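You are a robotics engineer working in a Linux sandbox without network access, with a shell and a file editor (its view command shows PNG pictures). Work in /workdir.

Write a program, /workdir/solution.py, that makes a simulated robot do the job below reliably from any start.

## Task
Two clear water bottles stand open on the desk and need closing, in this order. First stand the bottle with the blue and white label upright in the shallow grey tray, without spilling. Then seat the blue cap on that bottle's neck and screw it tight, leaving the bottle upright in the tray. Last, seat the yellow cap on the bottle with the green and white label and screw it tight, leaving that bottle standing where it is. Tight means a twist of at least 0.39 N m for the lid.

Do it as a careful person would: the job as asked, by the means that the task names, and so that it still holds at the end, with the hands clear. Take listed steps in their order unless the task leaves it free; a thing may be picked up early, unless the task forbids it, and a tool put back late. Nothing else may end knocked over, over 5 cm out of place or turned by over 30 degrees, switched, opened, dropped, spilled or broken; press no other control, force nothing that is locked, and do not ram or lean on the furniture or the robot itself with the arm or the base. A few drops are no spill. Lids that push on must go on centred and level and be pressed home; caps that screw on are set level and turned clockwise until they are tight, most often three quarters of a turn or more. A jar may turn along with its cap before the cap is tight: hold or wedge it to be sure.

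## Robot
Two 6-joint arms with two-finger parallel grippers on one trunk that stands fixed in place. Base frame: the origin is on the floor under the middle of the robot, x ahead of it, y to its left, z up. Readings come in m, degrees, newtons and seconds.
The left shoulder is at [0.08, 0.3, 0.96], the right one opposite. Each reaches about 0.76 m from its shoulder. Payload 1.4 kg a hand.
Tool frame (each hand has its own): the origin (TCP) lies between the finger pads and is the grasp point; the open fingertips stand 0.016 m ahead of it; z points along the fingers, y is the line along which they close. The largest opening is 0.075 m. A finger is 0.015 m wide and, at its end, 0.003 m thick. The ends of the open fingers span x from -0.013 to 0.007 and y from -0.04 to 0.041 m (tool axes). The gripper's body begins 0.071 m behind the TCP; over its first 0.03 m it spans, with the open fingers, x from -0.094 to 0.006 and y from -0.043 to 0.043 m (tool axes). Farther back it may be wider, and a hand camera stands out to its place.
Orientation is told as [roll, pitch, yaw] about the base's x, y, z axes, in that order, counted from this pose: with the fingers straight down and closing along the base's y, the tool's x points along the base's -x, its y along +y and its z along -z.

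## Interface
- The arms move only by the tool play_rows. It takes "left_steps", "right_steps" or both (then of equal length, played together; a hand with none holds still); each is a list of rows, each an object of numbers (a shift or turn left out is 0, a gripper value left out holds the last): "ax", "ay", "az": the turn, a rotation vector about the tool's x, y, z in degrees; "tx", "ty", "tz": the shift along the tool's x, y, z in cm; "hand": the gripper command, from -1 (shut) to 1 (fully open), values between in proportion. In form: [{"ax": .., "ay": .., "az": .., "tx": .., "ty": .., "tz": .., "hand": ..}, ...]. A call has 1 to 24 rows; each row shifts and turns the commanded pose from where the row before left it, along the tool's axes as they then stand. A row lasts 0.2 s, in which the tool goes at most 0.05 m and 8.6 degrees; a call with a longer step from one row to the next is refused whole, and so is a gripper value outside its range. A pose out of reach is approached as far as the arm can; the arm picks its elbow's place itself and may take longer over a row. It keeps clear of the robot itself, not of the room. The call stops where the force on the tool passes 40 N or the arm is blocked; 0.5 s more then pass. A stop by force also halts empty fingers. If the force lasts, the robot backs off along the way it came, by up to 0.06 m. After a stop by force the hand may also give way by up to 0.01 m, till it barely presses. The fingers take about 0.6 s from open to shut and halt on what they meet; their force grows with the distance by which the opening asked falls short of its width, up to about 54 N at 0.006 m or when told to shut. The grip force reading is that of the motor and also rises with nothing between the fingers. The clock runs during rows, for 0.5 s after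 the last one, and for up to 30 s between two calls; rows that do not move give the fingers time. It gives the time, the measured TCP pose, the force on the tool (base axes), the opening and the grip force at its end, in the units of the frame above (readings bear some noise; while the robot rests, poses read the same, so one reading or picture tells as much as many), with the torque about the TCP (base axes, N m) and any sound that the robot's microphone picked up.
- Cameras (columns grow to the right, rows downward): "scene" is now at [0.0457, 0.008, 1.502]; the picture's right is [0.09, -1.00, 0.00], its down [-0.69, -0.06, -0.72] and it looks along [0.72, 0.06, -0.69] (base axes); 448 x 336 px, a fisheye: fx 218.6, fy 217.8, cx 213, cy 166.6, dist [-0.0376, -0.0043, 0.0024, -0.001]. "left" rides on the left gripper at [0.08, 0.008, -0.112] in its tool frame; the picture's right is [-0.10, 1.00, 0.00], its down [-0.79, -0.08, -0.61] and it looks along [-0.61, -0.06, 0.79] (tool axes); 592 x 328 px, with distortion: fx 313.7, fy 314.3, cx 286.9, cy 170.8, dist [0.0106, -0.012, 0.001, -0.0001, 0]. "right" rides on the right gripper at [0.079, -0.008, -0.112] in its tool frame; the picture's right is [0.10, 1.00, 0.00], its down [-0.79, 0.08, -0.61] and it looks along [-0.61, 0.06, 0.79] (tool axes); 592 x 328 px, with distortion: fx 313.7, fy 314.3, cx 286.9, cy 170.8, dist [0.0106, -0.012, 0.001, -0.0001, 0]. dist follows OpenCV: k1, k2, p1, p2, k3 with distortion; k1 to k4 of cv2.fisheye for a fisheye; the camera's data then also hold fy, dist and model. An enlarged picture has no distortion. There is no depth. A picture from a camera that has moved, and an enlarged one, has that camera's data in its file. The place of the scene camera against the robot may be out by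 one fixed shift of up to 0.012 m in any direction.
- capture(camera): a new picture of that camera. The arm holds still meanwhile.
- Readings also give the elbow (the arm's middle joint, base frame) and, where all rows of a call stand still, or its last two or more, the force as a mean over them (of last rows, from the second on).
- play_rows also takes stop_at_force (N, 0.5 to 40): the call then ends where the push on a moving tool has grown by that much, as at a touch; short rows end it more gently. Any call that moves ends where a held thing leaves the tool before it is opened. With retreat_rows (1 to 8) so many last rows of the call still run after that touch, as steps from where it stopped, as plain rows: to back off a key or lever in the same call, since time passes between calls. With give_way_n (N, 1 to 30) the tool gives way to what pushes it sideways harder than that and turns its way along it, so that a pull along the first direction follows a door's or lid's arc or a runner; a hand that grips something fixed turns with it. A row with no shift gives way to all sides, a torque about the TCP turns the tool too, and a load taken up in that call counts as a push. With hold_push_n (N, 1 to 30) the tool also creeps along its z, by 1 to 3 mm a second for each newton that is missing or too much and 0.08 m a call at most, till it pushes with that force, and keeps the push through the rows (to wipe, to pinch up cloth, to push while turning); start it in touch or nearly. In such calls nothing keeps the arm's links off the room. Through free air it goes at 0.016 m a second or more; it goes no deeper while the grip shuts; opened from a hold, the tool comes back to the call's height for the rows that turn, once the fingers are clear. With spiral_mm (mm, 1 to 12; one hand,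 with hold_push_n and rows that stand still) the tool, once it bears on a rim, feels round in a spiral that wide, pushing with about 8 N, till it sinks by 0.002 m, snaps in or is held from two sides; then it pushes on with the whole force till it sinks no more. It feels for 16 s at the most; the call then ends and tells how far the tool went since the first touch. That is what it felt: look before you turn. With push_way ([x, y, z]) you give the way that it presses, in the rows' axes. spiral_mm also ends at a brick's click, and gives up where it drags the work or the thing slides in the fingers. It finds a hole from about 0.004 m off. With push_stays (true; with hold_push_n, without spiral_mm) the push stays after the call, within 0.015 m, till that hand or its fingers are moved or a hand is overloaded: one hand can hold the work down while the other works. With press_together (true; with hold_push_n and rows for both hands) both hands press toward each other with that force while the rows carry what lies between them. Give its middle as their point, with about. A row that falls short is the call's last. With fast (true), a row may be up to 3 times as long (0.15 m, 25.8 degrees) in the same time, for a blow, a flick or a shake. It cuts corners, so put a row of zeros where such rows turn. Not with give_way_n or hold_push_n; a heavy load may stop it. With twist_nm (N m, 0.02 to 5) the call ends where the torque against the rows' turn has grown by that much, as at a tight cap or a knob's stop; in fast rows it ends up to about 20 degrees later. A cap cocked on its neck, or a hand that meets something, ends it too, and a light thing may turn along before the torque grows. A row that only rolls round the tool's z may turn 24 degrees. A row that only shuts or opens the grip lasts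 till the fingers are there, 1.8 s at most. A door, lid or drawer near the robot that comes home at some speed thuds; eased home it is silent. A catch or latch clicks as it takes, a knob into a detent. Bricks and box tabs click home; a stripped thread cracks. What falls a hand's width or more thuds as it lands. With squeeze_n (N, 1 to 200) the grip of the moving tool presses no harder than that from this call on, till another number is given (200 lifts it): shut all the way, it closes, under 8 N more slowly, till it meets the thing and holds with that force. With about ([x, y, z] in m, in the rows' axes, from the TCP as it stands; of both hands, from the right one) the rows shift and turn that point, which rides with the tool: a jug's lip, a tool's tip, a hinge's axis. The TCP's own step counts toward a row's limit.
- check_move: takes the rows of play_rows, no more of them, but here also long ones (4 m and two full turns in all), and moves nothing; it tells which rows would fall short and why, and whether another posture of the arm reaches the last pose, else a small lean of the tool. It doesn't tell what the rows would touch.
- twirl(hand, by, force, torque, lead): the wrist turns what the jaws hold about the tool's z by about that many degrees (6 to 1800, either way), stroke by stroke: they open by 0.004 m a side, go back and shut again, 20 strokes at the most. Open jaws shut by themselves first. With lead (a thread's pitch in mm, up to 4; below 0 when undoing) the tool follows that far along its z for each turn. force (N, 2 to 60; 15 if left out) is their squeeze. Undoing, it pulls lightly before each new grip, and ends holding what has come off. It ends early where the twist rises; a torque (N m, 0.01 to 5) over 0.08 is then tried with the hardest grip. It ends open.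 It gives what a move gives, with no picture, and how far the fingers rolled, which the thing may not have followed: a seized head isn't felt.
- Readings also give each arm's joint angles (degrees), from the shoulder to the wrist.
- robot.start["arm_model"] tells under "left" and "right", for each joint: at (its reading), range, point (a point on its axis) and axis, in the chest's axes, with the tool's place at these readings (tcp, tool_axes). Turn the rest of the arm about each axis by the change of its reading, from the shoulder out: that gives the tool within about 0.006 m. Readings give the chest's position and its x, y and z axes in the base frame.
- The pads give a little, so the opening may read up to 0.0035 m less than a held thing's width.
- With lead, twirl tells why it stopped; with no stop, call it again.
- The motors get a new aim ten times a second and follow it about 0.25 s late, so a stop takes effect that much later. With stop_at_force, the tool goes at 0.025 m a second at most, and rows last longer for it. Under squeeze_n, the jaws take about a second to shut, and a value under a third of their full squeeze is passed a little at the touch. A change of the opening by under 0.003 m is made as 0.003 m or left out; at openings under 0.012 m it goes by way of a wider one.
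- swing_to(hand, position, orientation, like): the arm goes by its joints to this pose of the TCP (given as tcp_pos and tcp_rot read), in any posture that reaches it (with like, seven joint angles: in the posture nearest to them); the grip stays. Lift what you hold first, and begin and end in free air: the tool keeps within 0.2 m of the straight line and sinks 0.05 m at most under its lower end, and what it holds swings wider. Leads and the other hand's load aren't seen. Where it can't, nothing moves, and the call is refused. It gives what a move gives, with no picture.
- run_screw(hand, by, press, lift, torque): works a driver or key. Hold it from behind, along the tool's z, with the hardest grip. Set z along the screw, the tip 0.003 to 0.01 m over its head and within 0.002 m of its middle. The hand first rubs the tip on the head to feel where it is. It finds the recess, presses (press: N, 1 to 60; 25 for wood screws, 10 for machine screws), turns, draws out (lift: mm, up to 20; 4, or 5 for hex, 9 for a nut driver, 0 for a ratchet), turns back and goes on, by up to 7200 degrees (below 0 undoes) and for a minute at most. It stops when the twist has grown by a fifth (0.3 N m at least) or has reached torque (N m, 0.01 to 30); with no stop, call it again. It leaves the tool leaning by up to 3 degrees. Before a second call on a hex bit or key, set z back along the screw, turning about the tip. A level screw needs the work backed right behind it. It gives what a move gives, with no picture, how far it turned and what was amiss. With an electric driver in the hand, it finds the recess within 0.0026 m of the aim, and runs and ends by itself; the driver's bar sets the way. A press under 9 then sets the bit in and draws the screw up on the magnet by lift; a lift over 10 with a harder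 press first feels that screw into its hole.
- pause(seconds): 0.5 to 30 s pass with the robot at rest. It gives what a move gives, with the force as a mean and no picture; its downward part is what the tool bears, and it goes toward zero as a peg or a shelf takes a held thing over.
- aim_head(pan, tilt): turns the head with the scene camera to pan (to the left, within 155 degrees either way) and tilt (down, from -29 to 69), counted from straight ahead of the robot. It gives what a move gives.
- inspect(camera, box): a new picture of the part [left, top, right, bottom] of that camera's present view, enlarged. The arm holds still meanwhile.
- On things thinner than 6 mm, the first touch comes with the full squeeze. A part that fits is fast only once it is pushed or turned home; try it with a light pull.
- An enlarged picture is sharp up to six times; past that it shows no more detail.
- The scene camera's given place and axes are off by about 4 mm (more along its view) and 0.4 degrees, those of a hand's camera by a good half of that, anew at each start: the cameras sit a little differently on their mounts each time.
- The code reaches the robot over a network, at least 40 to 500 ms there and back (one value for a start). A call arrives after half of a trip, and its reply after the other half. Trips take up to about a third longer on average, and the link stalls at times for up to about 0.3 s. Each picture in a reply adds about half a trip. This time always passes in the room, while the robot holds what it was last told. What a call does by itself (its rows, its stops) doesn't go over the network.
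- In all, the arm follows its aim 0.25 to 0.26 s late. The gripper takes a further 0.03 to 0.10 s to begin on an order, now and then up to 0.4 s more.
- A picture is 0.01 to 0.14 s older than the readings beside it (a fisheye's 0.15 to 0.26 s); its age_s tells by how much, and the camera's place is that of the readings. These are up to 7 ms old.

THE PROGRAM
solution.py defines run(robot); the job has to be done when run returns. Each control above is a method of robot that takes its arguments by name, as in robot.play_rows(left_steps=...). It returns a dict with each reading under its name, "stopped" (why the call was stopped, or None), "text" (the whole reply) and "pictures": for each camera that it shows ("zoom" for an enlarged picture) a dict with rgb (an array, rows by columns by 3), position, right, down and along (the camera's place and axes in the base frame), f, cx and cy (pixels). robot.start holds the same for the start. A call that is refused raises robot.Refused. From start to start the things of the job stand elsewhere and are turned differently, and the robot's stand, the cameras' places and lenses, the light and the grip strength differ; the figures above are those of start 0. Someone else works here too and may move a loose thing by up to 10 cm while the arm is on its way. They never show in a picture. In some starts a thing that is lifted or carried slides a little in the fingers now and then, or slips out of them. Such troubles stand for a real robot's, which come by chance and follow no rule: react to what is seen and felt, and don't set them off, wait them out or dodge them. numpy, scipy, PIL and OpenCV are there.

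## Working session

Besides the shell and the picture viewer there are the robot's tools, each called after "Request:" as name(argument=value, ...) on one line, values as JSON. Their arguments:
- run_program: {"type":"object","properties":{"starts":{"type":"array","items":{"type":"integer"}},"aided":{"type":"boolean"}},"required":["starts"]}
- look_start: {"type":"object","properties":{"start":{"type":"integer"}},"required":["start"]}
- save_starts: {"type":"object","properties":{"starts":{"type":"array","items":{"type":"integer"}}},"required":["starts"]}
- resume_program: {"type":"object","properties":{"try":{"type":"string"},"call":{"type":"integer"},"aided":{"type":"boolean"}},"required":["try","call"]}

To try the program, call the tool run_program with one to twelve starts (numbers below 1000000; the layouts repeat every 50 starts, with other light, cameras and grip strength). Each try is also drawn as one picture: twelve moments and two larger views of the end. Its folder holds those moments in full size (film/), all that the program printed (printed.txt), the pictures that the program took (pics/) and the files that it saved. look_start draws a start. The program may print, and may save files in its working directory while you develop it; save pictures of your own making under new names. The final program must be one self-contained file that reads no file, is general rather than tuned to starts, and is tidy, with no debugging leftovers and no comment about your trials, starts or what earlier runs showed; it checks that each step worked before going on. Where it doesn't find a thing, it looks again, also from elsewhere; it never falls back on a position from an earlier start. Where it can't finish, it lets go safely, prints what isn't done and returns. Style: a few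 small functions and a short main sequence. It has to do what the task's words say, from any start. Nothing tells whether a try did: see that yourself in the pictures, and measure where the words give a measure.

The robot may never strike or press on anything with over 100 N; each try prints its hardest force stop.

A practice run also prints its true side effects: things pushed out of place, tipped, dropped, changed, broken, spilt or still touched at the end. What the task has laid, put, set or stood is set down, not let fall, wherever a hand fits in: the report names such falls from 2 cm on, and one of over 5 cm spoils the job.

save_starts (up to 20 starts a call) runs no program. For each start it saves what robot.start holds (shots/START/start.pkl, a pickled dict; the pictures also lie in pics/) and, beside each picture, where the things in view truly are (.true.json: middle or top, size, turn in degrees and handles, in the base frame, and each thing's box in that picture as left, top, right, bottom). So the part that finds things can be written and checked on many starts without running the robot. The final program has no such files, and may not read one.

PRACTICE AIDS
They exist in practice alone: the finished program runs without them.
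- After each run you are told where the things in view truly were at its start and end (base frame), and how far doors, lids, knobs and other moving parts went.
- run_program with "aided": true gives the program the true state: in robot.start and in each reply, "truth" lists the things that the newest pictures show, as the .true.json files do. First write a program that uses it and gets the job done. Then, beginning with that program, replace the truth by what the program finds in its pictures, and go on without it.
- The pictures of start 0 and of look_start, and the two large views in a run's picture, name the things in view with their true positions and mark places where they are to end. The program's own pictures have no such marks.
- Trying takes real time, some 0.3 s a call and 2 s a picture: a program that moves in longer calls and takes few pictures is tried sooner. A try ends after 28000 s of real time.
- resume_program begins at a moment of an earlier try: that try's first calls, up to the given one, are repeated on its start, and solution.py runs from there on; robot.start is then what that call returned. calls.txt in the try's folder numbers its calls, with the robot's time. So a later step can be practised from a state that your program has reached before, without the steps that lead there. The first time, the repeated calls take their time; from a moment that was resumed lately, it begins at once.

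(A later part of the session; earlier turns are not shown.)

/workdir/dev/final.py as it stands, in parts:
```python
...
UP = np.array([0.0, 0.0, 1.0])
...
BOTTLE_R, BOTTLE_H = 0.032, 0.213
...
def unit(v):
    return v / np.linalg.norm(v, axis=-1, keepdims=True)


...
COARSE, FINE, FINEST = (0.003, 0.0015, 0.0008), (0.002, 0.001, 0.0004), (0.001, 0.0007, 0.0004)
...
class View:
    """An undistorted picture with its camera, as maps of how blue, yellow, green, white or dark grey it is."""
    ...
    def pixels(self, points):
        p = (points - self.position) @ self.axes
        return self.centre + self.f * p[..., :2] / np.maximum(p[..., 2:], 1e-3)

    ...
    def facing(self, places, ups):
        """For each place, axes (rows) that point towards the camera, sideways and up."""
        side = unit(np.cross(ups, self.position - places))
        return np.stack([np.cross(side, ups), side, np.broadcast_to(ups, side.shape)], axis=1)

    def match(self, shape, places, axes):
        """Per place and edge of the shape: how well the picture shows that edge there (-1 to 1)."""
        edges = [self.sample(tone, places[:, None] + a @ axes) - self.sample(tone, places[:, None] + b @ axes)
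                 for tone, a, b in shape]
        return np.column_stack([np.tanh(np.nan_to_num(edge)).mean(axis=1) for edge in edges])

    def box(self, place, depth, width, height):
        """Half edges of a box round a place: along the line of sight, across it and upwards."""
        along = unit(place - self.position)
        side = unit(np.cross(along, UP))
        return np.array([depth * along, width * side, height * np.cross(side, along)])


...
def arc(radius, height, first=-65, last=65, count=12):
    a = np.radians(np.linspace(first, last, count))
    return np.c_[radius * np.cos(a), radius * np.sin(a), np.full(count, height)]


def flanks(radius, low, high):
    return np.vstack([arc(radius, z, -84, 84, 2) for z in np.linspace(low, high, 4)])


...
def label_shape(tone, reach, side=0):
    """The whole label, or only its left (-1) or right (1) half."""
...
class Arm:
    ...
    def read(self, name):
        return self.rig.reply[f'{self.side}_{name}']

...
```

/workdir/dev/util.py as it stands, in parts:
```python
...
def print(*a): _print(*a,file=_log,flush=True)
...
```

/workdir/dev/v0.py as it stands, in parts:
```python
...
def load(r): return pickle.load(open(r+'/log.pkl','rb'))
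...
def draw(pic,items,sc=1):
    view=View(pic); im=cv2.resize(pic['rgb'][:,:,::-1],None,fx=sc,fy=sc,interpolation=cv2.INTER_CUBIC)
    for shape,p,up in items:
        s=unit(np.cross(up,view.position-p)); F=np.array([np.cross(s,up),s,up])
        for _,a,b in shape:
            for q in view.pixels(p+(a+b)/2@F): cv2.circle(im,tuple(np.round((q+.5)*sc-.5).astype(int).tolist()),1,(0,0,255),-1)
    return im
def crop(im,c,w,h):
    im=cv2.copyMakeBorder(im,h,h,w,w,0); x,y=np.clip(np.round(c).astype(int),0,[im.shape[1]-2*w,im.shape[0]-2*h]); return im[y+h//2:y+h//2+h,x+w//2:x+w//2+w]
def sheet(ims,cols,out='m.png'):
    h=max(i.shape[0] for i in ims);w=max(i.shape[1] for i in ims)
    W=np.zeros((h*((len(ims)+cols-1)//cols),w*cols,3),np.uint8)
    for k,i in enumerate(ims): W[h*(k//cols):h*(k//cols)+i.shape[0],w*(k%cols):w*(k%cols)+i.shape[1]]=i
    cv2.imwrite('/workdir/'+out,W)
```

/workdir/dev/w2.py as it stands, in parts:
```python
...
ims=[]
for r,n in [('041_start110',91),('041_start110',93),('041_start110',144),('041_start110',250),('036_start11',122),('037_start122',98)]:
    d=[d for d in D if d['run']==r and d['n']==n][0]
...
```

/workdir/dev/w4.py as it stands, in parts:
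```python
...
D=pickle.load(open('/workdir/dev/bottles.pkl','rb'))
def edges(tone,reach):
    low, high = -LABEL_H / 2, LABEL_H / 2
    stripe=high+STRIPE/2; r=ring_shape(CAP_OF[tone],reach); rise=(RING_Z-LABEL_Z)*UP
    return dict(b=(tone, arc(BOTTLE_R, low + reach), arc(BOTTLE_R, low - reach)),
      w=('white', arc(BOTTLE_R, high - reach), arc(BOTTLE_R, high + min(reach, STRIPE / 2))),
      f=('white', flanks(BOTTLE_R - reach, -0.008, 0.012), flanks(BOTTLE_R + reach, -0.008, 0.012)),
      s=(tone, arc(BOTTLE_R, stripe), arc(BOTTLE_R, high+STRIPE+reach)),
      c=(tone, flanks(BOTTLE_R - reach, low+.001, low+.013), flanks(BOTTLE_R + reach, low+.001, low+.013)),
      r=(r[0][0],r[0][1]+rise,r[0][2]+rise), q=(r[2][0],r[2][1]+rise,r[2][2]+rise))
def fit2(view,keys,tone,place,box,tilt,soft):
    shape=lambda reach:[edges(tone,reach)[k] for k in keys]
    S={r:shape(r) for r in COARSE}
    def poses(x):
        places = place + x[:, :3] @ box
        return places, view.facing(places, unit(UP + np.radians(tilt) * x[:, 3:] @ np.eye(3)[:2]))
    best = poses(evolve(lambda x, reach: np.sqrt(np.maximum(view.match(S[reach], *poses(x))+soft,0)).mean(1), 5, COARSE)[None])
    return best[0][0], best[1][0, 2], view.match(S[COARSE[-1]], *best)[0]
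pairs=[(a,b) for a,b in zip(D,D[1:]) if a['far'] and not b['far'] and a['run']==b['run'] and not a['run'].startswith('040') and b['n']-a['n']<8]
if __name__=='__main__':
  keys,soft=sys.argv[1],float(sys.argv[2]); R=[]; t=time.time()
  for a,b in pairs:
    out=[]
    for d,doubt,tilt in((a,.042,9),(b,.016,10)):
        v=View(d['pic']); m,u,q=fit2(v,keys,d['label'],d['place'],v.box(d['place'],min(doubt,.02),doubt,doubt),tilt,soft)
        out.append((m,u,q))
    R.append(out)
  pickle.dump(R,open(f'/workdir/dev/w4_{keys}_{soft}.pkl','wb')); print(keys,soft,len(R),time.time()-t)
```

```bash
cd /workdir && cat > dev/w5.py <<'EOF'
__name__='x'; exec(open('/workdir/dev/w4.py').read())
def raw(d,m,u):
    (P,A),(p,ax)=d['pose'],d['read']; return p+ax@((m-P)@A), ax@(u@A)
for f in sorted(glob.glob('/workdir/dev/w4_*.pkl')):
    R=pickle.load(open(f,'rb')); E=[]; Q=[]
    for (a,b),((m0,u0,q0),(m1,u1,q1)) in zip(pairs,R):
        z=a['pose'][1][:,2]*[1,1,0]; z=unit(z); s=np.cross(UP,z)
        (r0,v0),(r1,v1)=raw(a,m0,u0),raw(b,m1,u1)
        dv=np.degrees(v1-v0); dm=1000*(r1-r0)
        E.append([dv@z,dv@s,dm@z,dm@s,dm[2]]); Q+= [q0,q1]
    E=np.array(E); Q=np.array(Q); med=np.median(E,0)
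    print(f.split('/')[-1],'med',med.round(1),'\n   50/90/99%',*[np.percentile(abs(E-med),p,axis=0).round(1) for p in(50,90,99)],'q',np.percentile(Q.mean(1),[0,1,5,50]).round(2),np.median(Q,0).round(2))
EOF
sleep 60; python3 dev/w5.py
```

```text
w4_bwf_0.03.pkl med [0.3 0.1 1.1 0.1 0.6] 
   50/90/99% [0.9 0.3 0.8 0.9 1.1] [2.7 0.8 3.  3.6 3.8] [ 5.3  4.1 21.1  9.1 56. ] q [0.24 0.26 0.38 0.55] [0.57 0.62 0.54]
w4_bwfc_0.5.pkl med [0.4 0.2 0.7 0.1 0.5] 
   50/90/99% [1.  0.3 1.  0.8 1.2] [2.8 0.9 3.  3.5 3.8] [ 5.8  3.4 23.2  5.8 10.2] q [0.21 0.29 0.35 0.48] [0.57 0.62 0.46 0.25]
w4_bwfrq_0.03.pkl med [-0.1 -0.1  1.4  0.1  0.7] 
   50/90/99% [0.4 0.2 0.9 0.9 1.2] [1.4 1.7 2.6 3.6 3.3] [ 2.8  4.7 15.2  8.1  5.7] q [0.12 0.16 0.28 0.39] [0.55 0.62 0.5  0.15 0.18]
w4_bwfsc_0.03.pkl med [0.2 0.2 1.  0.2 0.5] 
   50/90/99% [0.8 0.3 1.1 0.9 1.3] [2.4 0.8 3.2 3.4 3.8] [ 4.2  2.  22.5  5.1  7.1] q [0.24 0.26 0.32 0.44] [0.57 0.63 0.44 0.29 0.26]
w4_bwfsc_0.5.pkl med [0.2 0.2 1.1 0.1 0.6] 
   50/90/99% [0.8 0.3 0.9 0.9 1.3] [2.2 0.8 2.8 3.2 3.6] [ 4.2  1.5 20.9  5.2  9.9] q [0.22 0.27 0.32 0.44] [0.57 0.63 0.46 0.29 0.26]
w4_bwfscrq_0.5.pkl med [-0.1 -0.   1.   0.1  0.6] 
   50/90/99% [0.4 0.2 0.8 0.9 1.3] [1.8 1.3 2.3 3.1 3.4] [ 4.8  2.3 21.8  5.2  7.6] q [0.18 0.22 0.27 0.36] [0.56 0.63 0.45 0.29 0.25 0.14 0.19]
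```

```bash
cd /workdir && cat > dev/w6.py <<'EOF'
__name__='x'; exec(open('/workdir/dev/w4.py').read())
def raw(d,m,u):
    (P,A),(p,ax)=d['pose'],d['read']; return p+ax@((m-P)@A), ax@(u@A)
R=pickle.load(open('/workdir/dev/w4_'+sys.argv[1]+'.pkl','rb')); rows=[]
for (a,b),(A,B) in zip(pairs,R):
    (r0,v0),(r1,v1)=raw(a,*A[:2]),raw(b,*B[:2])
    rows.append((np.linalg.norm(r1-r0)*1000/2+np.degrees(np.linalg.norm(v1-v0))+(20 if a['run']=='041_start110' and a['n'] in(91,248) else 0),a,b,A,B))
rows.sort(key=lambda r:-r[0]); ims=[]
for s,a,b,A,B in rows[:9]:
    for d,(m,u,q) in((a,A),(b,B)):
        im=draw(d['pic'],[(label_shape(d['label'],.0008),m,u)],1); c=View(d['pic']).pixels(m); im=crop(im,c,260,260)
        cv2.putText(im,f"{d['run'][-8:]}:{d['n']}",(3,14),0,.45,(0,255,255),1); ims.append(im)
        print(round(s,1),d['run'],d['n'],q.round(2),np.degrees(u[:2]).round(1),(1000*(m-d['place'])).round())
sheet(ims,6)
EOF
python3 dev/w6.py bwfsc_0.03
```

```text
33.8 041_start110 91 [0.29 0.6  0.06 0.28 0.37] [-4.9  0.2] [ 10. -16.  13.]
33.8 041_start110 93 [ 0.53  0.5  -0.29  0.21  0.3 ] [ 4.5 -4.2] [-11.  10.   9.]
29.6 041_start110 248 [0.26 0.59 0.04 0.28 0.36] [-5.5  0.1] [ 11. -15.  14.]
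29.6 041_start110 250 [0.34 0.53 0.04 0.27 0.11] [-0.3  2. ] [-4.  6. 15.]
23.9 036_start10 89 [ 0.51  0.74 -0.18  0.48  0.52] [-2.8  0.3] [ -5. -11.   4.]
23.9 036_start10 91 [0.36 0.7  0.1  0.45 0.11] [-6.   0.3] [ 1.  3. 16.]
21.3 037_start122 98 [0.39 0.62 0.22 0.29 0.23] [-0.3  5.8] [-5.  3. 21.]
21.3 037_start122 100 [0.57 0.2  0.35 0.1  0.18] [ 2.9 -1.6] [ -0. -13.  -1.]
14.2 036_start2 104 [0.33 0.67 0.29 0.35 0.37] [-1.1 -0.8] [12. -9. -6.]
14.2 036_start2 107 [0.5  0.69 0.23 0.33 0.38] [-0.5  0.4] [ 3. -2.  1.]
13.7 037_start2 96 [0.32 0.65 0.33 0.35 0.39] [-1.2 -0.2] [10. -9. -6.]
13.7 037_start2 99 [0.52 0.7  0.22 0.34 0.37] [-0.4  0.2] [ 3. -0.  1.]
12.7 041_start110 193 [0.28 0.6  0.04 0.28 0.35] [-4.6 -0.4] [ 11. -14.  13.]
12.7 041_start110 197 [ 0.55  0.49 -0.26  0.21  0.28] [ 3.7 -3.9] [-11.  10.   9.]
12.1 041_start110 405 [0.26 0.59 0.04 0.27 0.33] [-4.7  0.1] [ 10. -16.  13.]
12.1 041_start110 408 [ 0.54  0.45 -0.28  0.2   0.31] [ 3.5 -2.9] [-11.   9.   9.]
11.4 041_start110 351 [0.29 0.6  0.04 0.31 0.37] [-5.1  0. ] [ 11. -14.  12.]
11.4 041_start110 355 [ 0.6   0.46 -0.3   0.3   0.44] [-0.3 -0.8] [-15.   8.   3.]
```

View /workdir/m.png

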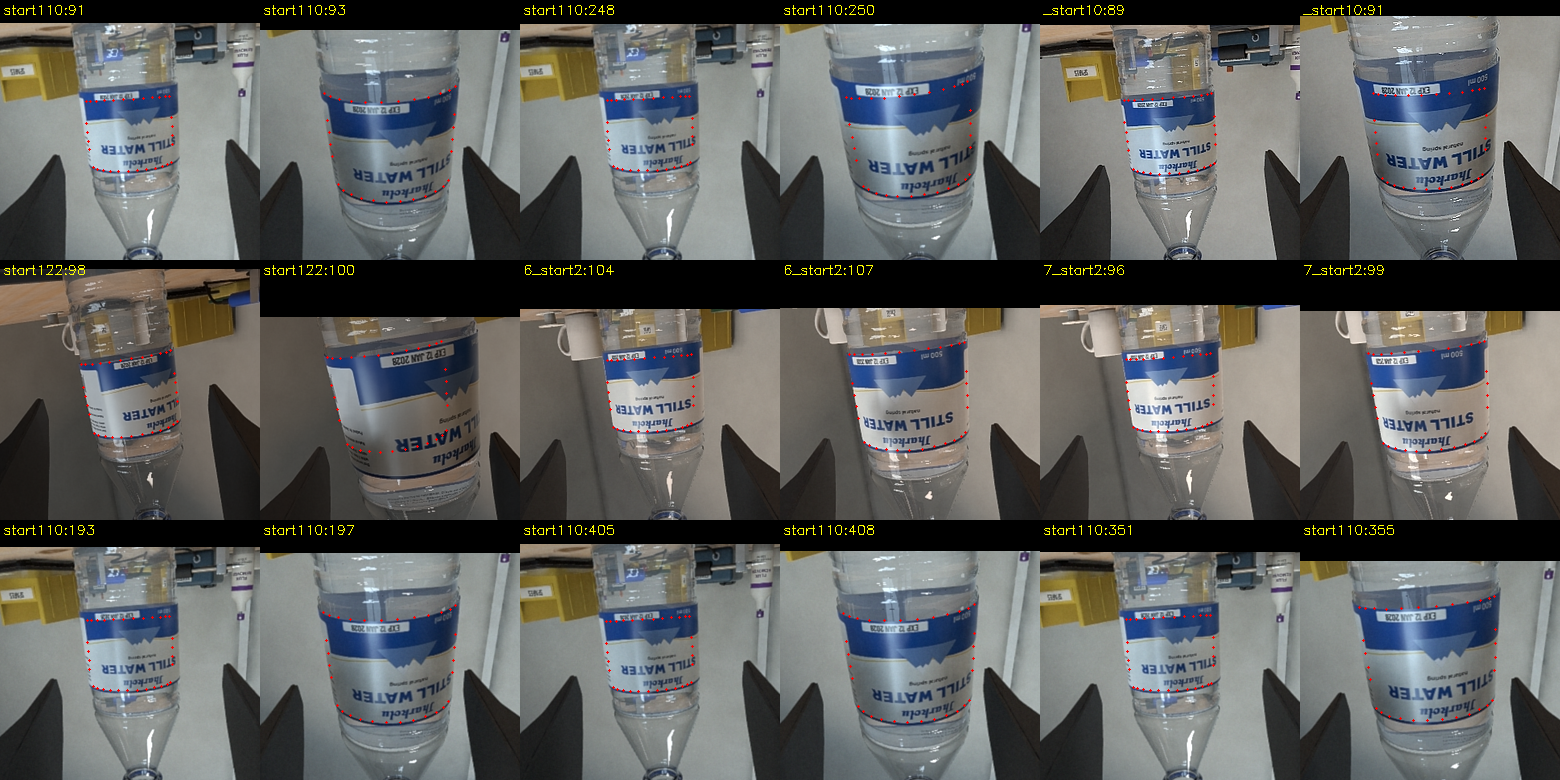

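```bash
cd /workdir && rm dev/w4_*.pkl && python3 - <<'EOF'
s=open('dev/w4.py').read()
s=s.replace("      r=(r[0][0]","      d=('white', arc(BOTTLE_R, low - reach), arc(BOTTLE_R, low + min(reach,.0015))),\n      B=(tone, arc(BOTTLE_R, low + min(reach,.0015)), arc(BOTTLE_R, low - reach)),\n      t=(tone, arc(BOTTLE_R, stripe), arc(BOTTLE_R, high-reach)),\n      r=(r[0][0]")
s=s.replace("(b,.016,10)","(b,.026,10)")
s=s.replace("if __name__","pairs=[p for k,p in enumerate(pairs) if k%3==0 or min(p[0]['q'][:3].mean(),p[1]['q'][:3].mean())<.43]\nif __name__")
open('dev/w4.py','w').write(s)
EOF
(python3 dev/w4.py bwsc 0.03; python3 dev/w4.py Bwsc 1;  python3 dev/w4.py Bdwsc 1; python3 dev/w4.py Bwfsc 3 ) & (python3 dev/w4.py Bwc 0.03; python3 dev/w4.py Bdwc 0.03; python3 dev/w4.py Bdwsc 0.03; python3 dev/w4.py Bdwtsc 1 ); wait; python3 dev/w5.py
```

```text
Bwc 0.03 107 67.47696781158447
bwsc 0.03 107 79.18211674690247
Bdwc 0.03 107 67.70596265792847
Bwsc 1.0 107 87.86449074745178
Bdwsc 0.03 107 99.81305408477783
Bdwsc 1.0 107 88.60233736038208
Bwfsc 3.0 107 83.18103528022766
Bdwtsc 1.0 107 124.11135840415955
w4_Bdwc_0.03.pkl med [0.  0.1 0.5 0.3 0.5] 
   50/90/99% [0.8 0.3 1.2 1.2 1.7] [ 2.8  2.8 12.9  3.4  6.6] [11.5  7.6 22.4  4.4 11.6] q [0.3  0.32 0.35 0.5 ] [0.58 0.5  0.61 0.28]
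w4_Bdwsc_0.03.pkl med [-0.2  0.2  1.2  0.2  0.5] 
   50/90/99% [0.7 0.3 1.2 1.1 1.7] [ 2.6  2.2 10.7  3.2  6.1] [ 7.1  8.2 22.2  4.4 12. ] q [0.26 0.29 0.33 0.46] [0.57 0.49 0.62 0.28 0.28]
w4_Bdwsc_1.0.pkl med [-0.2  0.1  1.1  0.2  0.4] 
   50/90/99% [0.8 0.3 1.1 1.  1.7] [ 2.7  2.4 12.   3.2  6.6] [ 5.3  8.1 22.2  5.9 12. ] q [0.26 0.29 0.33 0.46] [0.58 0.5  0.62 0.28 0.28]
w4_Bdwtsc_1.0.pkl med [-0.3  0.1  1.   0.2  0.4] 
   50/90/99% [0.6 0.3 1.  1.1 1.6] [2.7 1.  8.  3.2 6.5] [ 6.7  6.8 22.9  5.6 12.8] q [0.25 0.26 0.31 0.43] [0.57 0.49 0.63 0.28 0.28 0.28]
w4_Bwc_0.03.pkl med [-0.   0.2  0.4  0.2  0.2] 
   50/90/99% [0.6 0.4 1.3 1.1 1.8] [2.2 1.  4.1 3.4 4.3] [ 6.8  7.2 18.2  5.7  8.3] q [0.3  0.33 0.38 0.5 ] [0.56 0.62 0.31]
w4_Bwfsc_3.0.pkl med [0.  0.2 0.9 0.2 0.3] 
   50/90/99% [0.8 0.3 0.9 0.9 1.3] [2.  0.8 3.4 3.6 4.6] [ 4.3  1.5 23.   5.9 12.5] q [0.25 0.26 0.3  0.42] [0.56 0.62 0.37 0.28 0.26]
w4_Bwsc_1.0.pkl med [-0.4  0.1  1.   0.   0.4] 
   50/90/99% [0.4 0.3 1.1 1.1 1.5] [2.  1.  3.1 3.4 4.8] [ 6.2  2.4 22.6  4.6  9.7] q [0.24 0.29 0.32 0.45] [0.57 0.63 0.29 0.29]
w4_bwsc_0.03.pkl med [-0.3  0.1  0.9  0.1  0.4] 
   50/90/99% [0.5 0.3 1.1 1.1 1.7] [1.7 1.1 4.1 3.4 5. ] [ 6.3  6.7 19.1  5.7 11.5] q [0.24 0.29 0.32 0.45] [0.56 0.62 0.29 0.3 ]
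```

```bash
cd /workdir && cat > dev/w7.py <<'EOF'
__name__='x'; exec(open('/workdir/dev/w4.py').read())
for r,n in [('041_start110',91),('036_start2',104),('036_start10',91)]:
    d=[d for d in D if d['run']==r and d['n']==n][0]; v=View(d['pic']); box=v.box(d['place'],.001,.03,.03)
    for depth in range(-20,21,4):
        m,u,q=fit2(v,'bwfsc',d['label'],d['place']+depth*box[0],box,9,1)
        qq=[v.match([edges(d['label'],re)[k] for k in 'bwfsc'],m[None],v.facing(m[None],u[None]))[0] for re in COARSE]
        print(r,n,depth,np.degrees(u[:2]).round(1),*[f'{x.round(2)} {np.delete(x,2).mean():.2f}' for x in qq])
EOF
python3 dev/w7.py
```

```text
041_start110 91 -20 [1.1 0.6] [ 0.5   0.49 -0.15  0.29  0.42] 0.42 [0.27 0.5  0.09 0.27 0.16] 0.30 [0.16 0.48 0.07 0.24 0.09] 0.24
041_start110 91 -16 [-2.3  2.3] [ 0.56  0.49 -0.2   0.28  0.62] 0.49 [0.42 0.5  0.03 0.28 0.28] 0.37 [0.25 0.49 0.05 0.26 0.15] 0.29
041_start110 91 -12 [-1.4  1.3] [ 0.56  0.52 -0.26  0.3   0.72] 0.52 [ 0.53  0.54 -0.08  0.29  0.41] 0.44 [ 0.37  0.52 -0.    0.27  0.22] 0.35
041_start110 91 -8 [-2.9 -0.1] [ 0.56  0.56 -0.26  0.29  0.78] 0.55 [ 0.48  0.59 -0.12  0.29  0.53] 0.47 [ 0.46  0.56 -0.08  0.26  0.38] 0.42
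041_start110 91 -4 [-3.6  0.5] [ 0.54  0.53 -0.28  0.28  0.82] 0.54 [ 0.43  0.57 -0.12  0.28  0.56] 0.46 [ 0.41  0.55 -0.06  0.24  0.38] 0.40
041_start110 91 0 [-1.8  3.8] [ 0.46  0.51 -0.24  0.27  0.83] 0.52 [ 0.15  0.53 -0.17  0.27  0.73] 0.42 [ 0.14  0.5  -0.09  0.25  0.56] 0.36
041_start110 91 4 [-0.8  4.3] [ 0.48  0.48 -0.23  0.24  0.84] 0.51 [ 0.27  0.5  -0.18  0.24  0.76] 0.44 [ 0.16  0.48 -0.12  0.21  0.59] 0.36
041_start110 91 8 [-1.4  1.3] [ 0.41  0.5  -0.25  0.29  0.83] 0.51 [ 0.35  0.58 -0.17  0.27  0.71] 0.48 [ 0.23  0.55 -0.09  0.24  0.53] 0.39
041_start110 91 12 [-4.1  1. ] [ 0.42  0.55 -0.05  0.32  0.78] 0.52 [ 0.41  0.62 -0.09  0.32  0.57] 0.48 [ 0.29  0.6  -0.08  0.29  0.43] 0.40
041_start110 91 16 [-4.9  0.2] [0.44 0.61 0.03 0.32 0.61] 0.50 [0.35 0.63 0.04 0.32 0.47] 0.45 [0.29 0.6  0.06 0.28 0.37] 0.39
041_start110 91 20 [-5.3  0.6] [0.43 0.62 0.01 0.33 0.58] 0.49 [0.34 0.64 0.03 0.33 0.45] 0.44 [0.28 0.6  0.06 0.28 0.35] 0.38
036_start2 104 -20 [ 5.  -5.3] [0.44 0.57 0.1  0.3  0.37] 0.42 [0.48 0.59 0.2  0.28 0.28] 0.40 [0.34 0.54 0.22 0.24 0.18] 0.32
036_start2 104 -16 [ 3.1 -2. ] [0.44 0.65 0.04 0.35 0.49] 0.48 [0.56 0.67 0.18 0.34 0.31] 0.47 [0.46 0.64 0.21 0.33 0.24] 0.42
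036_start2 104 -12 [ 1.  -0.1] [0.45 0.69 0.02 0.38 0.72] 0.56 [0.59 0.71 0.11 0.38 0.49] 0.54 [0.58 0.7  0.15 0.36 0.36] 0.50
036_start2 104 -8 [0.5 0.2] [0.46 0.7  0.02 0.39 0.76] 0.58 [0.54 0.72 0.05 0.38 0.62] 0.57 [0.53 0.7  0.1  0.36 0.42] 0.50
036_start2 104 -4 [-1.7  2.8] [0.48 0.61 0.16 0.33 0.79] 0.55 [0.36 0.63 0.15 0.33 0.77] 0.52 [0.23 0.58 0.15 0.28 0.63] 0.43
036_start2 104 0 [-0.1 -0.4] [0.52 0.62 0.17 0.38 0.78] 0.57 [-0.04  0.72  0.21  0.38  0.79] 0.46 [0.   0.67 0.19 0.37 0.62] 0.42
036_start2 104 4 [-0.3 -0.3] [0.39 0.62 0.25 0.39 0.78] 0.54 [0.25 0.72 0.31 0.39 0.71] 0.52 [0.14 0.68 0.26 0.37 0.48] 0.42
036_start2 104 8 [-0.9 -0.5] [0.46 0.65 0.35 0.4  0.78] 0.57 [0.43 0.71 0.37 0.39 0.58] 0.53 [0.24 0.66 0.29 0.37 0.41] 0.42
036_start2 104 12 [-1.  -0.8] [0.49 0.66 0.3  0.4  0.68] 0.56 [0.43 0.71 0.37 0.39 0.52] 0.51 [0.33 0.67 0.29 0.36 0.38] 0.43
036_start2 104 16 [-0.9 -0.9] [0.48 0.66 0.31 0.4  0.62] 0.54 [0.4  0.71 0.35 0.39 0.49] 0.50 [0.34 0.67 0.29 0.35 0.35] 0.43
036_start2 104 20 [-2.7  0.1] [0.45 0.7  0.29 0.42 0.45] 0.50 [0.39 0.71 0.28 0.41 0.38] 0.47 [0.32 0.66 0.24 0.37 0.25] 0.40
036_start10 91 -20 [ 0.8 -1.3] [ 0.47  0.54 -0.62  0.42  0.65] 0.52 [ 0.53  0.64 -0.53  0.43  0.49] 0.52 [ 0.69  0.67 -0.31  0.43  0.33] 0.53
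036_start10 91 -16 [-0.8 -0. ] [ 0.46  0.45 -0.65  0.38  0.66] 0.49 [ 0.48  0.55 -0.44  0.4   0.49] 0.48 [ 0.57  0.6  -0.25  0.4   0.34] 0.48
036_start10 91 -12 [-8.9 -2.3] [ 0.39  0.34 -0.31  0.28  0.64] 0.41 [ 0.43  0.4  -0.1   0.32  0.44] 0.40 [0.46 0.41 0.07 0.34 0.27] 0.37
036_start10 91 -8 [ 1.9 -1.8] [ 0.39  0.52 -0.39  0.4   0.62] 0.48 [ 0.44  0.59 -0.15  0.39  0.27] 0.42 [ 0.39  0.59 -0.01  0.39  0.11] 0.37
036_start10 91 -4 [-1.6 -1.7] [ 0.52  0.56 -0.34  0.42  0.5 ] 0.50 [ 0.39  0.66 -0.04  0.43  0.24] 0.43 [0.32 0.67 0.03 0.42 0.14] 0.39
036_start10 91 0 [-3.8  1.3] [ 0.52  0.64 -0.26  0.46  0.42] 0.51 [ 0.42  0.72 -0.02  0.48  0.2 ] 0.45 [0.32 0.72 0.02 0.48 0.1 ] 0.40
036_start10 91 4 [-6.7  1.6] [ 0.47  0.59 -0.12  0.43  0.47] 0.49 [0.38 0.69 0.13 0.46 0.24] 0.44 [0.31 0.71 0.14 0.46 0.12] 0.40
036_start10 91 8 [-7.9 -1.2] [ 0.41  0.64 -0.06  0.45  0.37] 0.47 [0.39 0.7  0.06 0.48 0.23] 0.45 [0.32 0.67 0.07 0.47 0.16] 0.40
036_start10 91 12 [-8.8 -2.7] [ 0.4   0.63 -0.1   0.44  0.28] 0.44 [0.32 0.7  0.05 0.47 0.12] 0.41 [0.21 0.67 0.12 0.47 0.07] 0.35
036_start10 91 16 [-6.2  4.6] [ 0.04  0.75 -0.04  0.48  0.38] 0.41 [0.01 0.77 0.09 0.51 0.22] 0.38 [0.   0.77 0.11 0.51 0.13] 0.35
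036_start10 91 20 [-8.4  0.3] [-0.15  0.74  0.05  0.5   0.25] 0.33 [-0.03  0.76  0.18  0.53  0.13] 0.35 [0.   0.75 0.16 0.52 0.08] 0.34
```

```bash
cd /workdir && rm dev/w4_*.pkl && python3 - <<'EOF'
s=open('dev/w4.py').read()
s=s.replace("      r=(r[0][0]","      C=(tone, flanks(BOTTLE_R - reach-.001, low+.001, low+.013), flanks(BOTTLE_R + reach, low+.001, low+.013)),\n      K=(tone, flanks(BOTTLE_R - reach-.001, low+.0008, low+.003), flanks(BOTTLE_R + reach, low+.0008, low+.003)),\n      E=(tone, arc(BOTTLE_R, low + reach,-75,75,16), arc(BOTTLE_R, low - reach,-75,75,16)),\n      r=(r[0][0]")
s=s.replace("for r in COARSE}","for r in RE}").replace("5, COARSE)[None]","5, RE)[None]").replace("S[COARSE[-1]]","S[RE[-1]]")
s=s.replace("def edges(","RE=COARSE\ndef edges(").replace("R=[]; t=time.time()","R=[]; t=time.time()\n  if len(sys.argv)>3: RE=eval(sys.argv[3]); keys_=keys+sys.argv[3]\n  else: keys_=keys").replace("w4_{keys}_","w4_{keys_}_")
open('dev/w4.py','w').write(s)
EOF
(python3 dev/w4.py bwC 0.03; python3 dev/w4.py bbwsC 1;  python3 dev/w4.py bwC 0.03 '(.0015,.001,.0006)'; python3 dev/w4.py bw 0.03 '(.0015,.001,.0006)' ) & (python3 dev/w4.py bwK 0.03; python3 dev/w4.py bwsC 0.03; python3 dev/w4.py bwsC 0.03 '(.0015,.001,.0006)'; python3 dev/w4.py bbwsfC 3 '(.0015,.001,.0006)' ); wait; python3 dev/w5.py
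```

```text
bwK 0.03 107 53.54174327850342
bwC 0.03 107 56.54533290863037
bwsC 0.03 107 82.50580787658691
bbwsC 1.0 107 101.2494387626648
bwC 0.03 107 72.460373878479
bwsC 0.03 107 96.40611934661865
bw 0.03 107 41.638230085372925
bbwsfC 3.0 107 126.93410754203796
w4_bbwsC_1.0.pkl med [-0.2  0.2  1.2  0.3  0.3] 
   50/90/99% [0.6 0.3 1.  1.2 1.3] [2.2 0.8 3.2 3.6 4.5] [ 4.5  6.9 13.3  6.   7. ] q [0.3  0.33 0.36 0.49] [0.57 0.57 0.62 0.28 0.35]
w4_bbwsfC(.0015,.001,.0006)_3.0.pkl med [0.3 0.2 1.  0.3 0.3] 
   50/90/99% [0.7 0.2 1.  0.8 1.2] [2.  0.6 2.4 3.6 3.8] [ 3.7  0.9 16.4  6.  11.9] q [0.25 0.26 0.3  0.41] [0.51 0.51 0.55 0.26 0.32 0.3 ]
w4_bw(.0015,.001,.0006)_0.03.pkl med [-0.2  0.1  1.   0.1  0.3] 
   50/90/99% [0.5 0.3 0.8 1.  1.3] [1.8 0.7 2.5 3.6 4.2] [ 6.   1.6 19.   5.3 14.7] q [0.31 0.35 0.39 0.54] [0.51 0.58]
w4_bwC(.0015,.001,.0006)_0.03.pkl med [0.3 0.3 0.3 0.2 0.1] 
   50/90/99% [0.7 0.3 1.  1.  1.4] [2.5 0.8 2.8 3.6 3.6] [ 9.   3.3 11.   7.   6.3] q [0.27 0.29 0.36 0.47] [0.49 0.54 0.36]
w4_bwC_0.03.pkl med [0.1 0.2 0.4 0.1 0.3] 
   50/90/99% [0.7 0.3 1.2 1.1 1.2] [2.7 0.8 2.9 3.5 3.9] [ 5.8  5.3 11.5  7.8  6.4] q [0.32 0.35 0.4  0.52] [0.56 0.61 0.38]
w4_bwK_0.03.pkl med [-0.6  0.1  1.  -0.1  0.4] 
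   50/90/99% [0.7 0.3 1.2 1.2 1.6] [1.9 1.7 4.9 3.8 5.1] [11.9  5.3 26.9  7.1 16.4] q [0.4  0.41 0.44 0.59] [0.57 0.61 0.6 ]
w4_bwsC(.0015,.001,.0006)_0.03.pkl med [-0.2  0.3  1.   0.1  0.3] 
   50/90/99% [0.7 0.3 1.  1.  1.4] [2.1 1.  3.3 3.6 4.6] [ 6.1  2.6 18.4  4.4  9.1] q [0.22 0.27 0.3  0.42] [0.5  0.56 0.27 0.35]
w4_bwsC_0.03.pkl med [-0.2  0.3  0.9 -0.   0.4] 
   50/90/99% [0.7 0.4 1.1 1.1 1.3] [2.1 1.  3.6 3.5 4.4] [ 6.5  5.6 12.8  5.7  8.2] q [0.26 0.31 0.34 0.47] [0.57 0.62 0.29 0.37]
```

```bash
cd /workdir && sed -i "s/+(20 if a\['run'\]=='041_start110' and a\['n'\] in(91,248) else 0)//" dev/w6.py && python3 dev/w6.py 'bwC(.0015,.001,.0006)_0.03'
```

```text
15.9 037_start50 235 [0.3  0.36 0.72] [0.4 2.8] [ 1. 19. 24.]
15.9 037_start50 238 [0.49 0.5  0.61] [-2.  -4.8] [1. 5. 4.]
15.1 035_start50 233 [0.3  0.38 0.71] [-0.2  2.7] [ 1. 18. 25.]
15.1 035_start50 236 [0.48 0.5  0.6 ] [-1.5 -4.9] [1. 6. 3.]
11.3 037_start122 98 [0.34 0.57 0.28] [-0.   5.5] [-5.  4. 21.]
11.3 037_start122 100 [0.26 0.39 0.22] [-1.  -5.4] [-13.  15.  -0.]
8.9 041_start110 248 [0.4  0.51 0.5 ] [-2.5 -0. ] [-10.  -4.   4.]
8.9 041_start110 250 [0.3  0.41 0.5 ] [ 5.3 -2.1] [-11.   8.   9.]
8.1 038_start179 224 [0.47 0.34 0.15] [1.9 2.1] [10. -2.  5.]
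8.1 038_start179 228 [0.66 0.47 0.17] [-2.9 -1.1] [1. 6. 1.]
7.7 041_start124 246 [0.55 0.57 0.27] [3.4 0. ] [  6.  -9. -11.]
7.7 041_start124 248 [0.47 0.6  0.26] [-3.9 -2.3] [3. 5. 2.]
6.1 036_start10 89 [0.46 0.71 0.67] [-1.8  0.2] [ -6. -11.   3.]
6.1 036_start10 91 [0.65 0.64 0.32] [ 1.  -1.4] [-17.  13.   3.]
6.1 039_start55 224 [0.64 0.59 0.12] [-1.1 -5. ] [-9. -1.  9.]
6.1 039_start55 226 [0.72 0.61 0.16] [ 2.  -0.4] [-2. -3. -1.]
5.9 039_start216 320 [0.69 0.69 0.17] [3.  0.1] [ 10.  -2. -19.]
5.9 039_start216 322 [0.67 0.67 0.19] [0.7 2.1] [ 2. -2. -1.]
```

View /workdir/m.png

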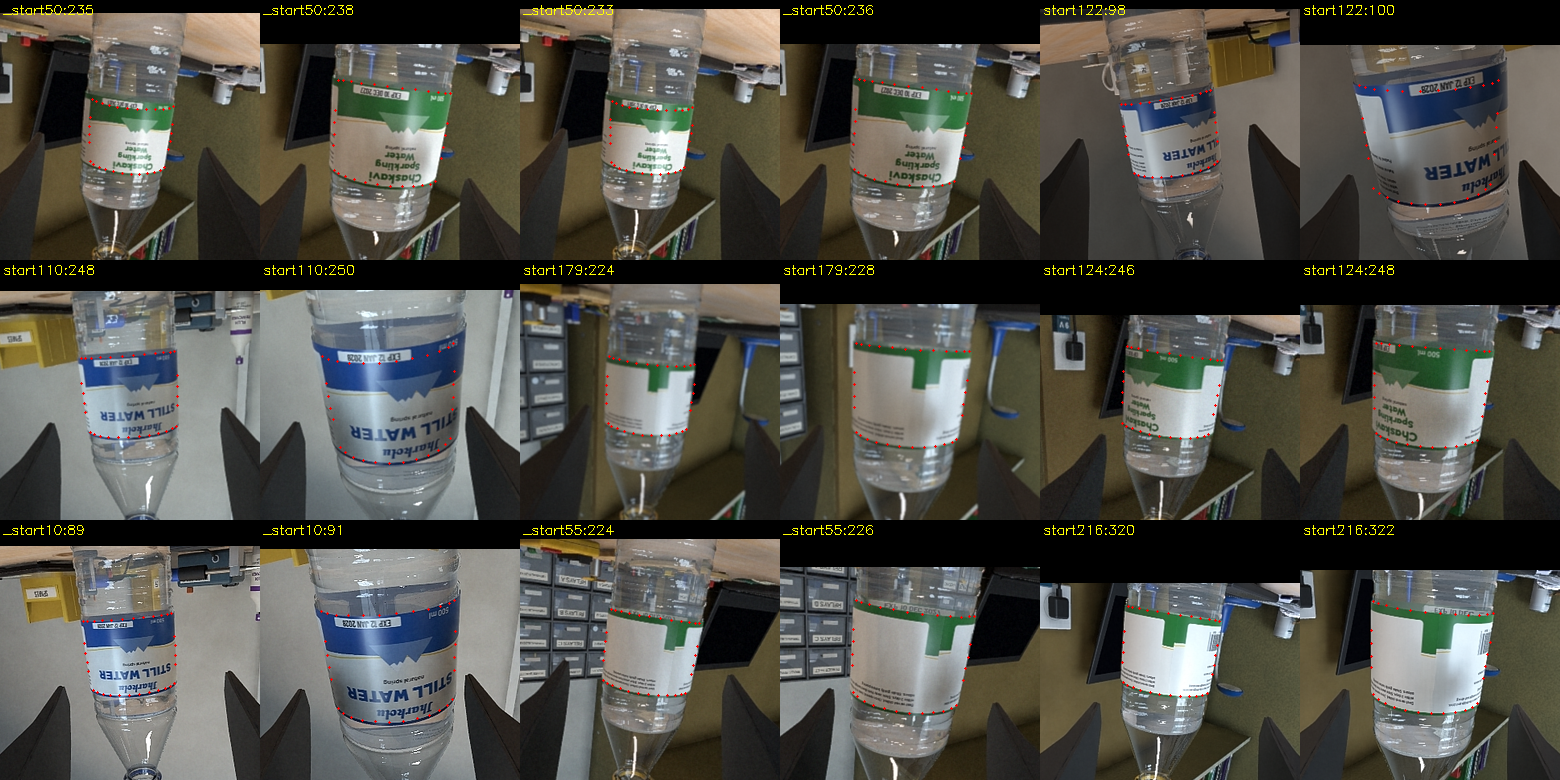

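```bash
cd /workdir && rm dev/w4_*.pkl && python3 - <<'EOF'
s=open('dev/w4.py').read()
s=s.replace("(b,.026,10)","(b,.014,10)")
s=s.replace("v=View(d['pic']); m,u,q=fit2(v,keys,d['label'],d['place'],v.box(d['place'],","pl=d['place']\n        if out:\n            (P,A),(p,ax)=a['pose'],a['read']; r=p+ax@((out[0][0]-P)@A); (P,A),(p,ax)=b['pose'],b['read']; pl=P+A@((r-p)@ax)\n        v=View(d['pic']); m,u,q=fit2(v,keys,d['label'],pl,v.box(pl,")
open('dev/w4.py','w').write(s)
EOF
(python3 dev/w4.py bwC 0.03 FINE; python3 dev/w4.py bbwfC 3 FINE;  python3 dev/w4.py bwfC 3 FINE; python3 dev/w4.py bwfC 0.03 FINE ) & (python3 dev/w4.py bw 0.03 FINE; python3 dev/w4.py bwfC 0.5 FINE; python3 dev/w4.py bbwwfC 1 FINE; python3 dev/w4.py bbwwfC 1 '(.0015,.001,.0006)' ); wait; python3 dev/w5.py
cat > dev/w8.py <<'EOF'
__name__='x'; exec(open('/workdir/dev/w4.py').read())
F=sorted(glob.glob('/workdir/dev/w4_*.pkl')); RR=[pickle.load(open(f,'rb')) for f in F]; print([f.split('w4_')[1] for f in F])
for k,(a,b) in enumerate(pairs):
  for j,d in enumerate((a,b)):
    v=View(d['pic']); dep=np.array([1000*np.linalg.norm(R[k][j][0]-v.position) for R in RR]); dep-=dep.min()
    if dep.max()>6: print(d['run'],d['n'],j,dep.round().astype(int),np.array([R[k][j][2][0] for R in RR]).round(2))
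EOF
python3 dev/w8.py
```

```text
bw 0.03 107 41.80839514732361
bwC 0.03 107 64.93019819259644
bwfC 0.5 107 90.15993785858154
bbwfC 3.0 107 121.82615280151367
bwfC 3.0 107 85.16997861862183
bbwwfC 1.0 107 140.36615753173828
bwfC 0.03 107 81.96070742607117
bbwwfC 1.0 107 141.6242549419403
w4_bbwfCFINE_3.0.pkl med [ 0.7  0.2  0.4  0.2 -0.1] 
   50/90/99% [1.  0.2 1.  0.9 1.3] [2.9 0.5 2.5 3.5 3.3] [5.1 1.  4.  5.2 5.4] q [0.2  0.22 0.25 0.36] [0.4  0.4  0.43 0.25 0.27]
w4_bbwwfC(.0015,.001,.0006)_1.0.pkl med [0.4 0.3 0.6 0.4 0.1] 
   50/90/99% [0.7 0.3 1.  1.  1.2] [1.9 0.6 2.1 3.6 3.3] [3.9 0.8 3.6 5.1 5.1] q [0.28 0.31 0.35 0.46] [0.51 0.51 0.56 0.56 0.32 0.3 ]
w4_bbwwfCFINE_1.0.pkl med [0.6 0.2 0.5 0.2 0. ] 
   50/90/99% [0.7 0.3 0.9 0.9 1.2] [1.8 0.5 2.2 3.5 3. ] [3.1 0.8 3.8 5.2 4.9] q [0.21 0.23 0.27 0.37] [0.4  0.4  0.45 0.45 0.24 0.26]
w4_bwCFINE_0.03.pkl med [0.3 0.2 0.1 0.1 0.2] 
   50/90/99% [0.7 0.3 0.9 0.9 1.3] [2.8 0.8 2.6 3.7 3.6] [6.5 2.1 4.9 8.4 5.5] q [0.2  0.24 0.28 0.38] [0.39 0.43 0.33]
w4_bwFINE_0.03.pkl med [-0.3  0.2  0.8  0.1  0.3] 
   50/90/99% [0.4 0.3 0.7 0.9 1.1] [1.1 0.6 2.4 3.6 3.5] [3.  1.9 4.5 5.1 6.4] q [0.23 0.25 0.29 0.43] [0.4  0.46]
w4_bwfCFINE_0.03.pkl med [0.7 0.2 0.4 0.1 0. ] 
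   50/90/99% [1.2 0.3 1.1 1.  1.2] [3.1 0.9 3.1 3.6 3.9] [12.   9.8  6.6 12.3  7.4] q [0.18 0.2  0.25 0.34] [0.37 0.42 0.27 0.27]
w4_bwfCFINE_0.5.pkl med [0.6 0.2 0.3 0.2 0. ] 
   50/90/99% [1.4 0.3 1.1 1.  1.3] [3.2 0.8 3.1 3.8 3.6] [8.5 8.7 5.7 5.7 7. ] q [0.19 0.2  0.25 0.35] [0.37 0.42 0.27 0.27]
w4_bwfCFINE_3.0.pkl med [ 0.8  0.2  0.4  0.2 -0.1] 
   50/90/99% [1.3 0.3 1.  1.  1.2] [3.2 0.8 2.5 3.7 3.4] [8.8 8.6 4.6 6.  7.4] q [0.19 0.2  0.25 0.35] [0.38 0.42 0.27 0.27]
['bbwfCFINE_3.0.pkl', 'bbwwfC(.0015,.001,.0006)_1.0.pkl', 'bbwwfCFINE_1.0.pkl', 'bwCFINE_0.03.pkl', 'bwFINE_0.03.pkl', 'bwfCFINE_0.03.pkl', 'bwfCFINE_0.5.pkl', 'bwfCFINE_3.0.pkl']
035_start13 130 0 [ 3  1  0  2 14  0  0  0] [0.24 0.32 0.25 0.26 0.23 0.25 0.25 0.25]
035_start50 101 0 [1 1 1 0 2 7 0 0] [0.36 0.48 0.35 0.35 0.36 0.33 0.35 0.35]
035_start50 233 0 [ 2  2  2 18  5  1  1  0] [0.2  0.28 0.2  0.22 0.22 0.19 0.19 0.19]
035_start50 236 1 [ 0  2  0 17  4  0  0  0] [0.33 0.48 0.31 0.3  0.41 0.31 0.31 0.3 ]
036_start11 236 0 [ 0  0  0 22  1  0  0  0] [0.37 0.46 0.36 0.22 0.37 0.36 0.36 0.36]
036_start11 239 1 [ 0  1  1 22  3  0  0  0] [0.44 0.54 0.44 0.25 0.45 0.43 0.43 0.43]
036_start23 20 0 [1 2 3 6 5 0 0 0] [0.28 0.4  0.29 0.28 0.29 0.26 0.26 0.26]
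036_start23 23 1 [0 1 2 7 5 0 0 0] [0.31 0.44 0.32 0.33 0.35 0.3  0.3  0.3 ]
037_start127 285 0 [ 0  1  0 11  6  0  0  0] [0.23 0.31 0.22 0.18 0.25 0.22 0.22 0.22]
037_start127 287 1 [0 1 1 7 5 0 0 0] [0.32 0.41 0.32 0.27 0.34 0.31 0.31 0.31]
037_start129 220 0 [1 5 6 8 7 0 0 0] [0.38 0.57 0.44 0.43 0.45 0.37 0.37 0.37]
037_start50 108 0 [0 2 1 1 4 7 0 0] [0.36 0.49 0.35 0.35 0.35 0.32 0.35 0.35]
037_start50 235 0 [ 0  1  0 18  4  0  0  0] [0.23 0.32 0.23 0.21 0.26 0.22 0.22 0.22]
037_start50 238 1 [ 0  0  0 16  3  0  0  0] [0.33 0.42 0.34 0.3  0.41 0.33 0.33 0.33]
037_start73 217 0 [2 5 6 8 7 0 0 2] [0.48 0.62 0.48 0.47 0.49 0.42 0.43 0.48]
038_start12 111 0 [ 3  4  3 10  4  0  0  0] [0.4  0.54 0.4  0.28 0.4  0.36 0.36 0.36]
038_start12 113 1 [1 1 1 7 3 0 1 1] [0.45 0.57 0.45 0.32 0.46 0.42 0.44 0.44]
038_start176 216 0 [8 8 8 9 8 0 1 1] [0.51 0.65 0.51 0.45 0.51 0.42 0.42 0.42]
038_start176 219 1 [1 3 4 7 4 0 0 0] [0.56 0.74 0.63 0.39 0.63 0.52 0.52 0.52]
038_start177 215 0 [0 2 1 8 5 0 0 0] [0.28 0.37 0.28 0.24 0.31 0.27 0.27 0.27]
038_start179 224 0 [1 2 1 0 8 1 1 1] [0.34 0.48 0.33 0.33 0.38 0.33 0.33 0.33]
038_start8 85 0 [ 0  0  0 22  0 22 22 22] [0.32 0.43 0.31 0.19 0.32 0.2  0.2  0.2 ]
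038_start8 87 1 [ 0  1  0 17  0 18 18 19] [0.42 0.5  0.42 0.26 0.42 0.2  0.2  0.17]
039_start61 199 0 [ 4  4  4 29  4  0  0  0] [0.34 0.44 0.34 0.21 0.35 0.3  0.3  0.3 ]
039_start61 205 1 [ 0  0  1 22  3  0  0  0] [0.39 0.49 0.41 0.24 0.43 0.38 0.38 0.38]
039_start69 216 0 [3 4 5 3 6 0 0 0] [0.48 0.63 0.49 0.47 0.5  0.36 0.35 0.35]
041_start110 91 0 [ 1  1  1  1  0 25  1  1] [0.3  0.4  0.3  0.3  0.3  0.19 0.3  0.3 ]
041_start110 93 1 [ 3  2  1  1  2 19  0  0] [0.34 0.49 0.39 0.39 0.4  0.2  0.24 0.24]
041_start110 248 0 [ 0  1  0  1  0 24  1  1] [0.3  0.4  0.3  0.3  0.3  0.18 0.3  0.3 ]
041_start110 250 1 [ 1  1  2  0  2 27  0  0] [0.49 0.59 0.5  0.48 0.5  0.2  0.2  0.2 ]
041_start110 405 0 [ 0  0  0  0  0 24  0  0] [0.31 0.41 0.31 0.31 0.31 0.17 0.3  0.31]
041_start110 408 1 [11 11 11  9 11 26  0  8] [0.33 0.51 0.41 0.39 0.41 0.19 0.23 0.24]
041_start123 88 0 [ 1  1  1  2 14  0  0  1] [0.22 0.28 0.22 0.22 0.24 0.21 0.21 0.22]
041_start123 91 1 [ 0  0  0  2 12  0  0  0] [0.34 0.4  0.34 0.34 0.3  0.33 0.33 0.33]
041_start123 206 0 [0 3 1 7 5 0 0 0] [0.4  0.55 0.4  0.4  0.43 0.39 0.39 0.4 ]
041_start124 248 1 [0 1 1 7 3 0 0 0] [0.42 0.53 0.42 0.39 0.43 0.4  0.4  0.4 ]
```

```bash
cd /workdir && grep -n "fell short" -B6 -A2 runs/041_start110/log.txt | cut -c1-420 | head -50
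```

```text
88-  route right 26 [47.1 47.1 75.4]
89-    reach [ 1.  -0.2  0.5] [ 0.1  0.1 -0.4  0.1 -0.3  0.3] trim [0. 0. 0. 0. 0. 0.]
90-  put [ -1.8 -10.9  -1.5]
91-  route right 28 [ 69.5  69.5 212. ]
92-  park miss [-0.1  0.6 -0.5  0.2  0.2  0.3]
93-  [161] play_rows left hand out of reach, approached as far as the arm can: row 4 (row 4: the arm would meet the robot's body; short by 0.014 m and 0.0 degrees)
94:TROUBLE the left arm fell short
95-  [164] play_rows left hand out of reach, approached as far as the arm can: row 1 (row 1: the arm would meet the robot's body; short by 0.014 m and 0.0 degrees)
96:TROUBLE the left arm fell short
97-  [165] play_rows left hand out of reach, approached as far as the arm can: row 1 (row 1: the arm would meet the robot's body; short by 0.003 m and 0.0 degrees)
98:TROUBLE the left arm fell short
99-TROUBLE the blue bottle is not where it was
100-  find blue [ 441.5 -109.   849.5] [ 0.4 -0. ] [0.11 0.34 0.33 0.71 0.4 ]
--
178-  route right 24 [46.3 46.3 49.8]
179-    reach [ 0.6 -0.1 -0.5] [ 0.   0.   0.2 -0.5 -0.2  0.2] trim [0. 0. 0. 0. 0. 0.]
180-  put [-6.7 -5.8 -1.6]
181-  route right 19 [ 37.5  37.5 212.1]
182-  park miss [ 0.1  0.6 -0.2 -0.   0.2 -0.1]
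183-  [315] play_rows left hand out of reach, approached as far as the arm can: row 4 (row 4: the arm would meet the robot's body; short by 0.014 m and 0.0 degrees)
184:TROUBLE the left arm fell short
185-  [318] play_rows left hand out of reach, approached as far as the arm can: row 1 (row 1: the arm would meet the robot's body; short by 0.014 m and 0.0 degrees)
186:TROUBLE the left arm fell short
187-  [321] play_rows left hand out of reach, approached as far as the arm can: row 1 (row 1: the arm would meet the robot's body; short by 0.014 m and 0.0 degrees)
188:TROUBLE the left arm fell short
189-TROUBLE the blue bottle is not where it was
190-  find blue [ 441.5 -109.   849.5] [0.4 0. ] [0.1  0.35 0.33 0.71 0.39]
```

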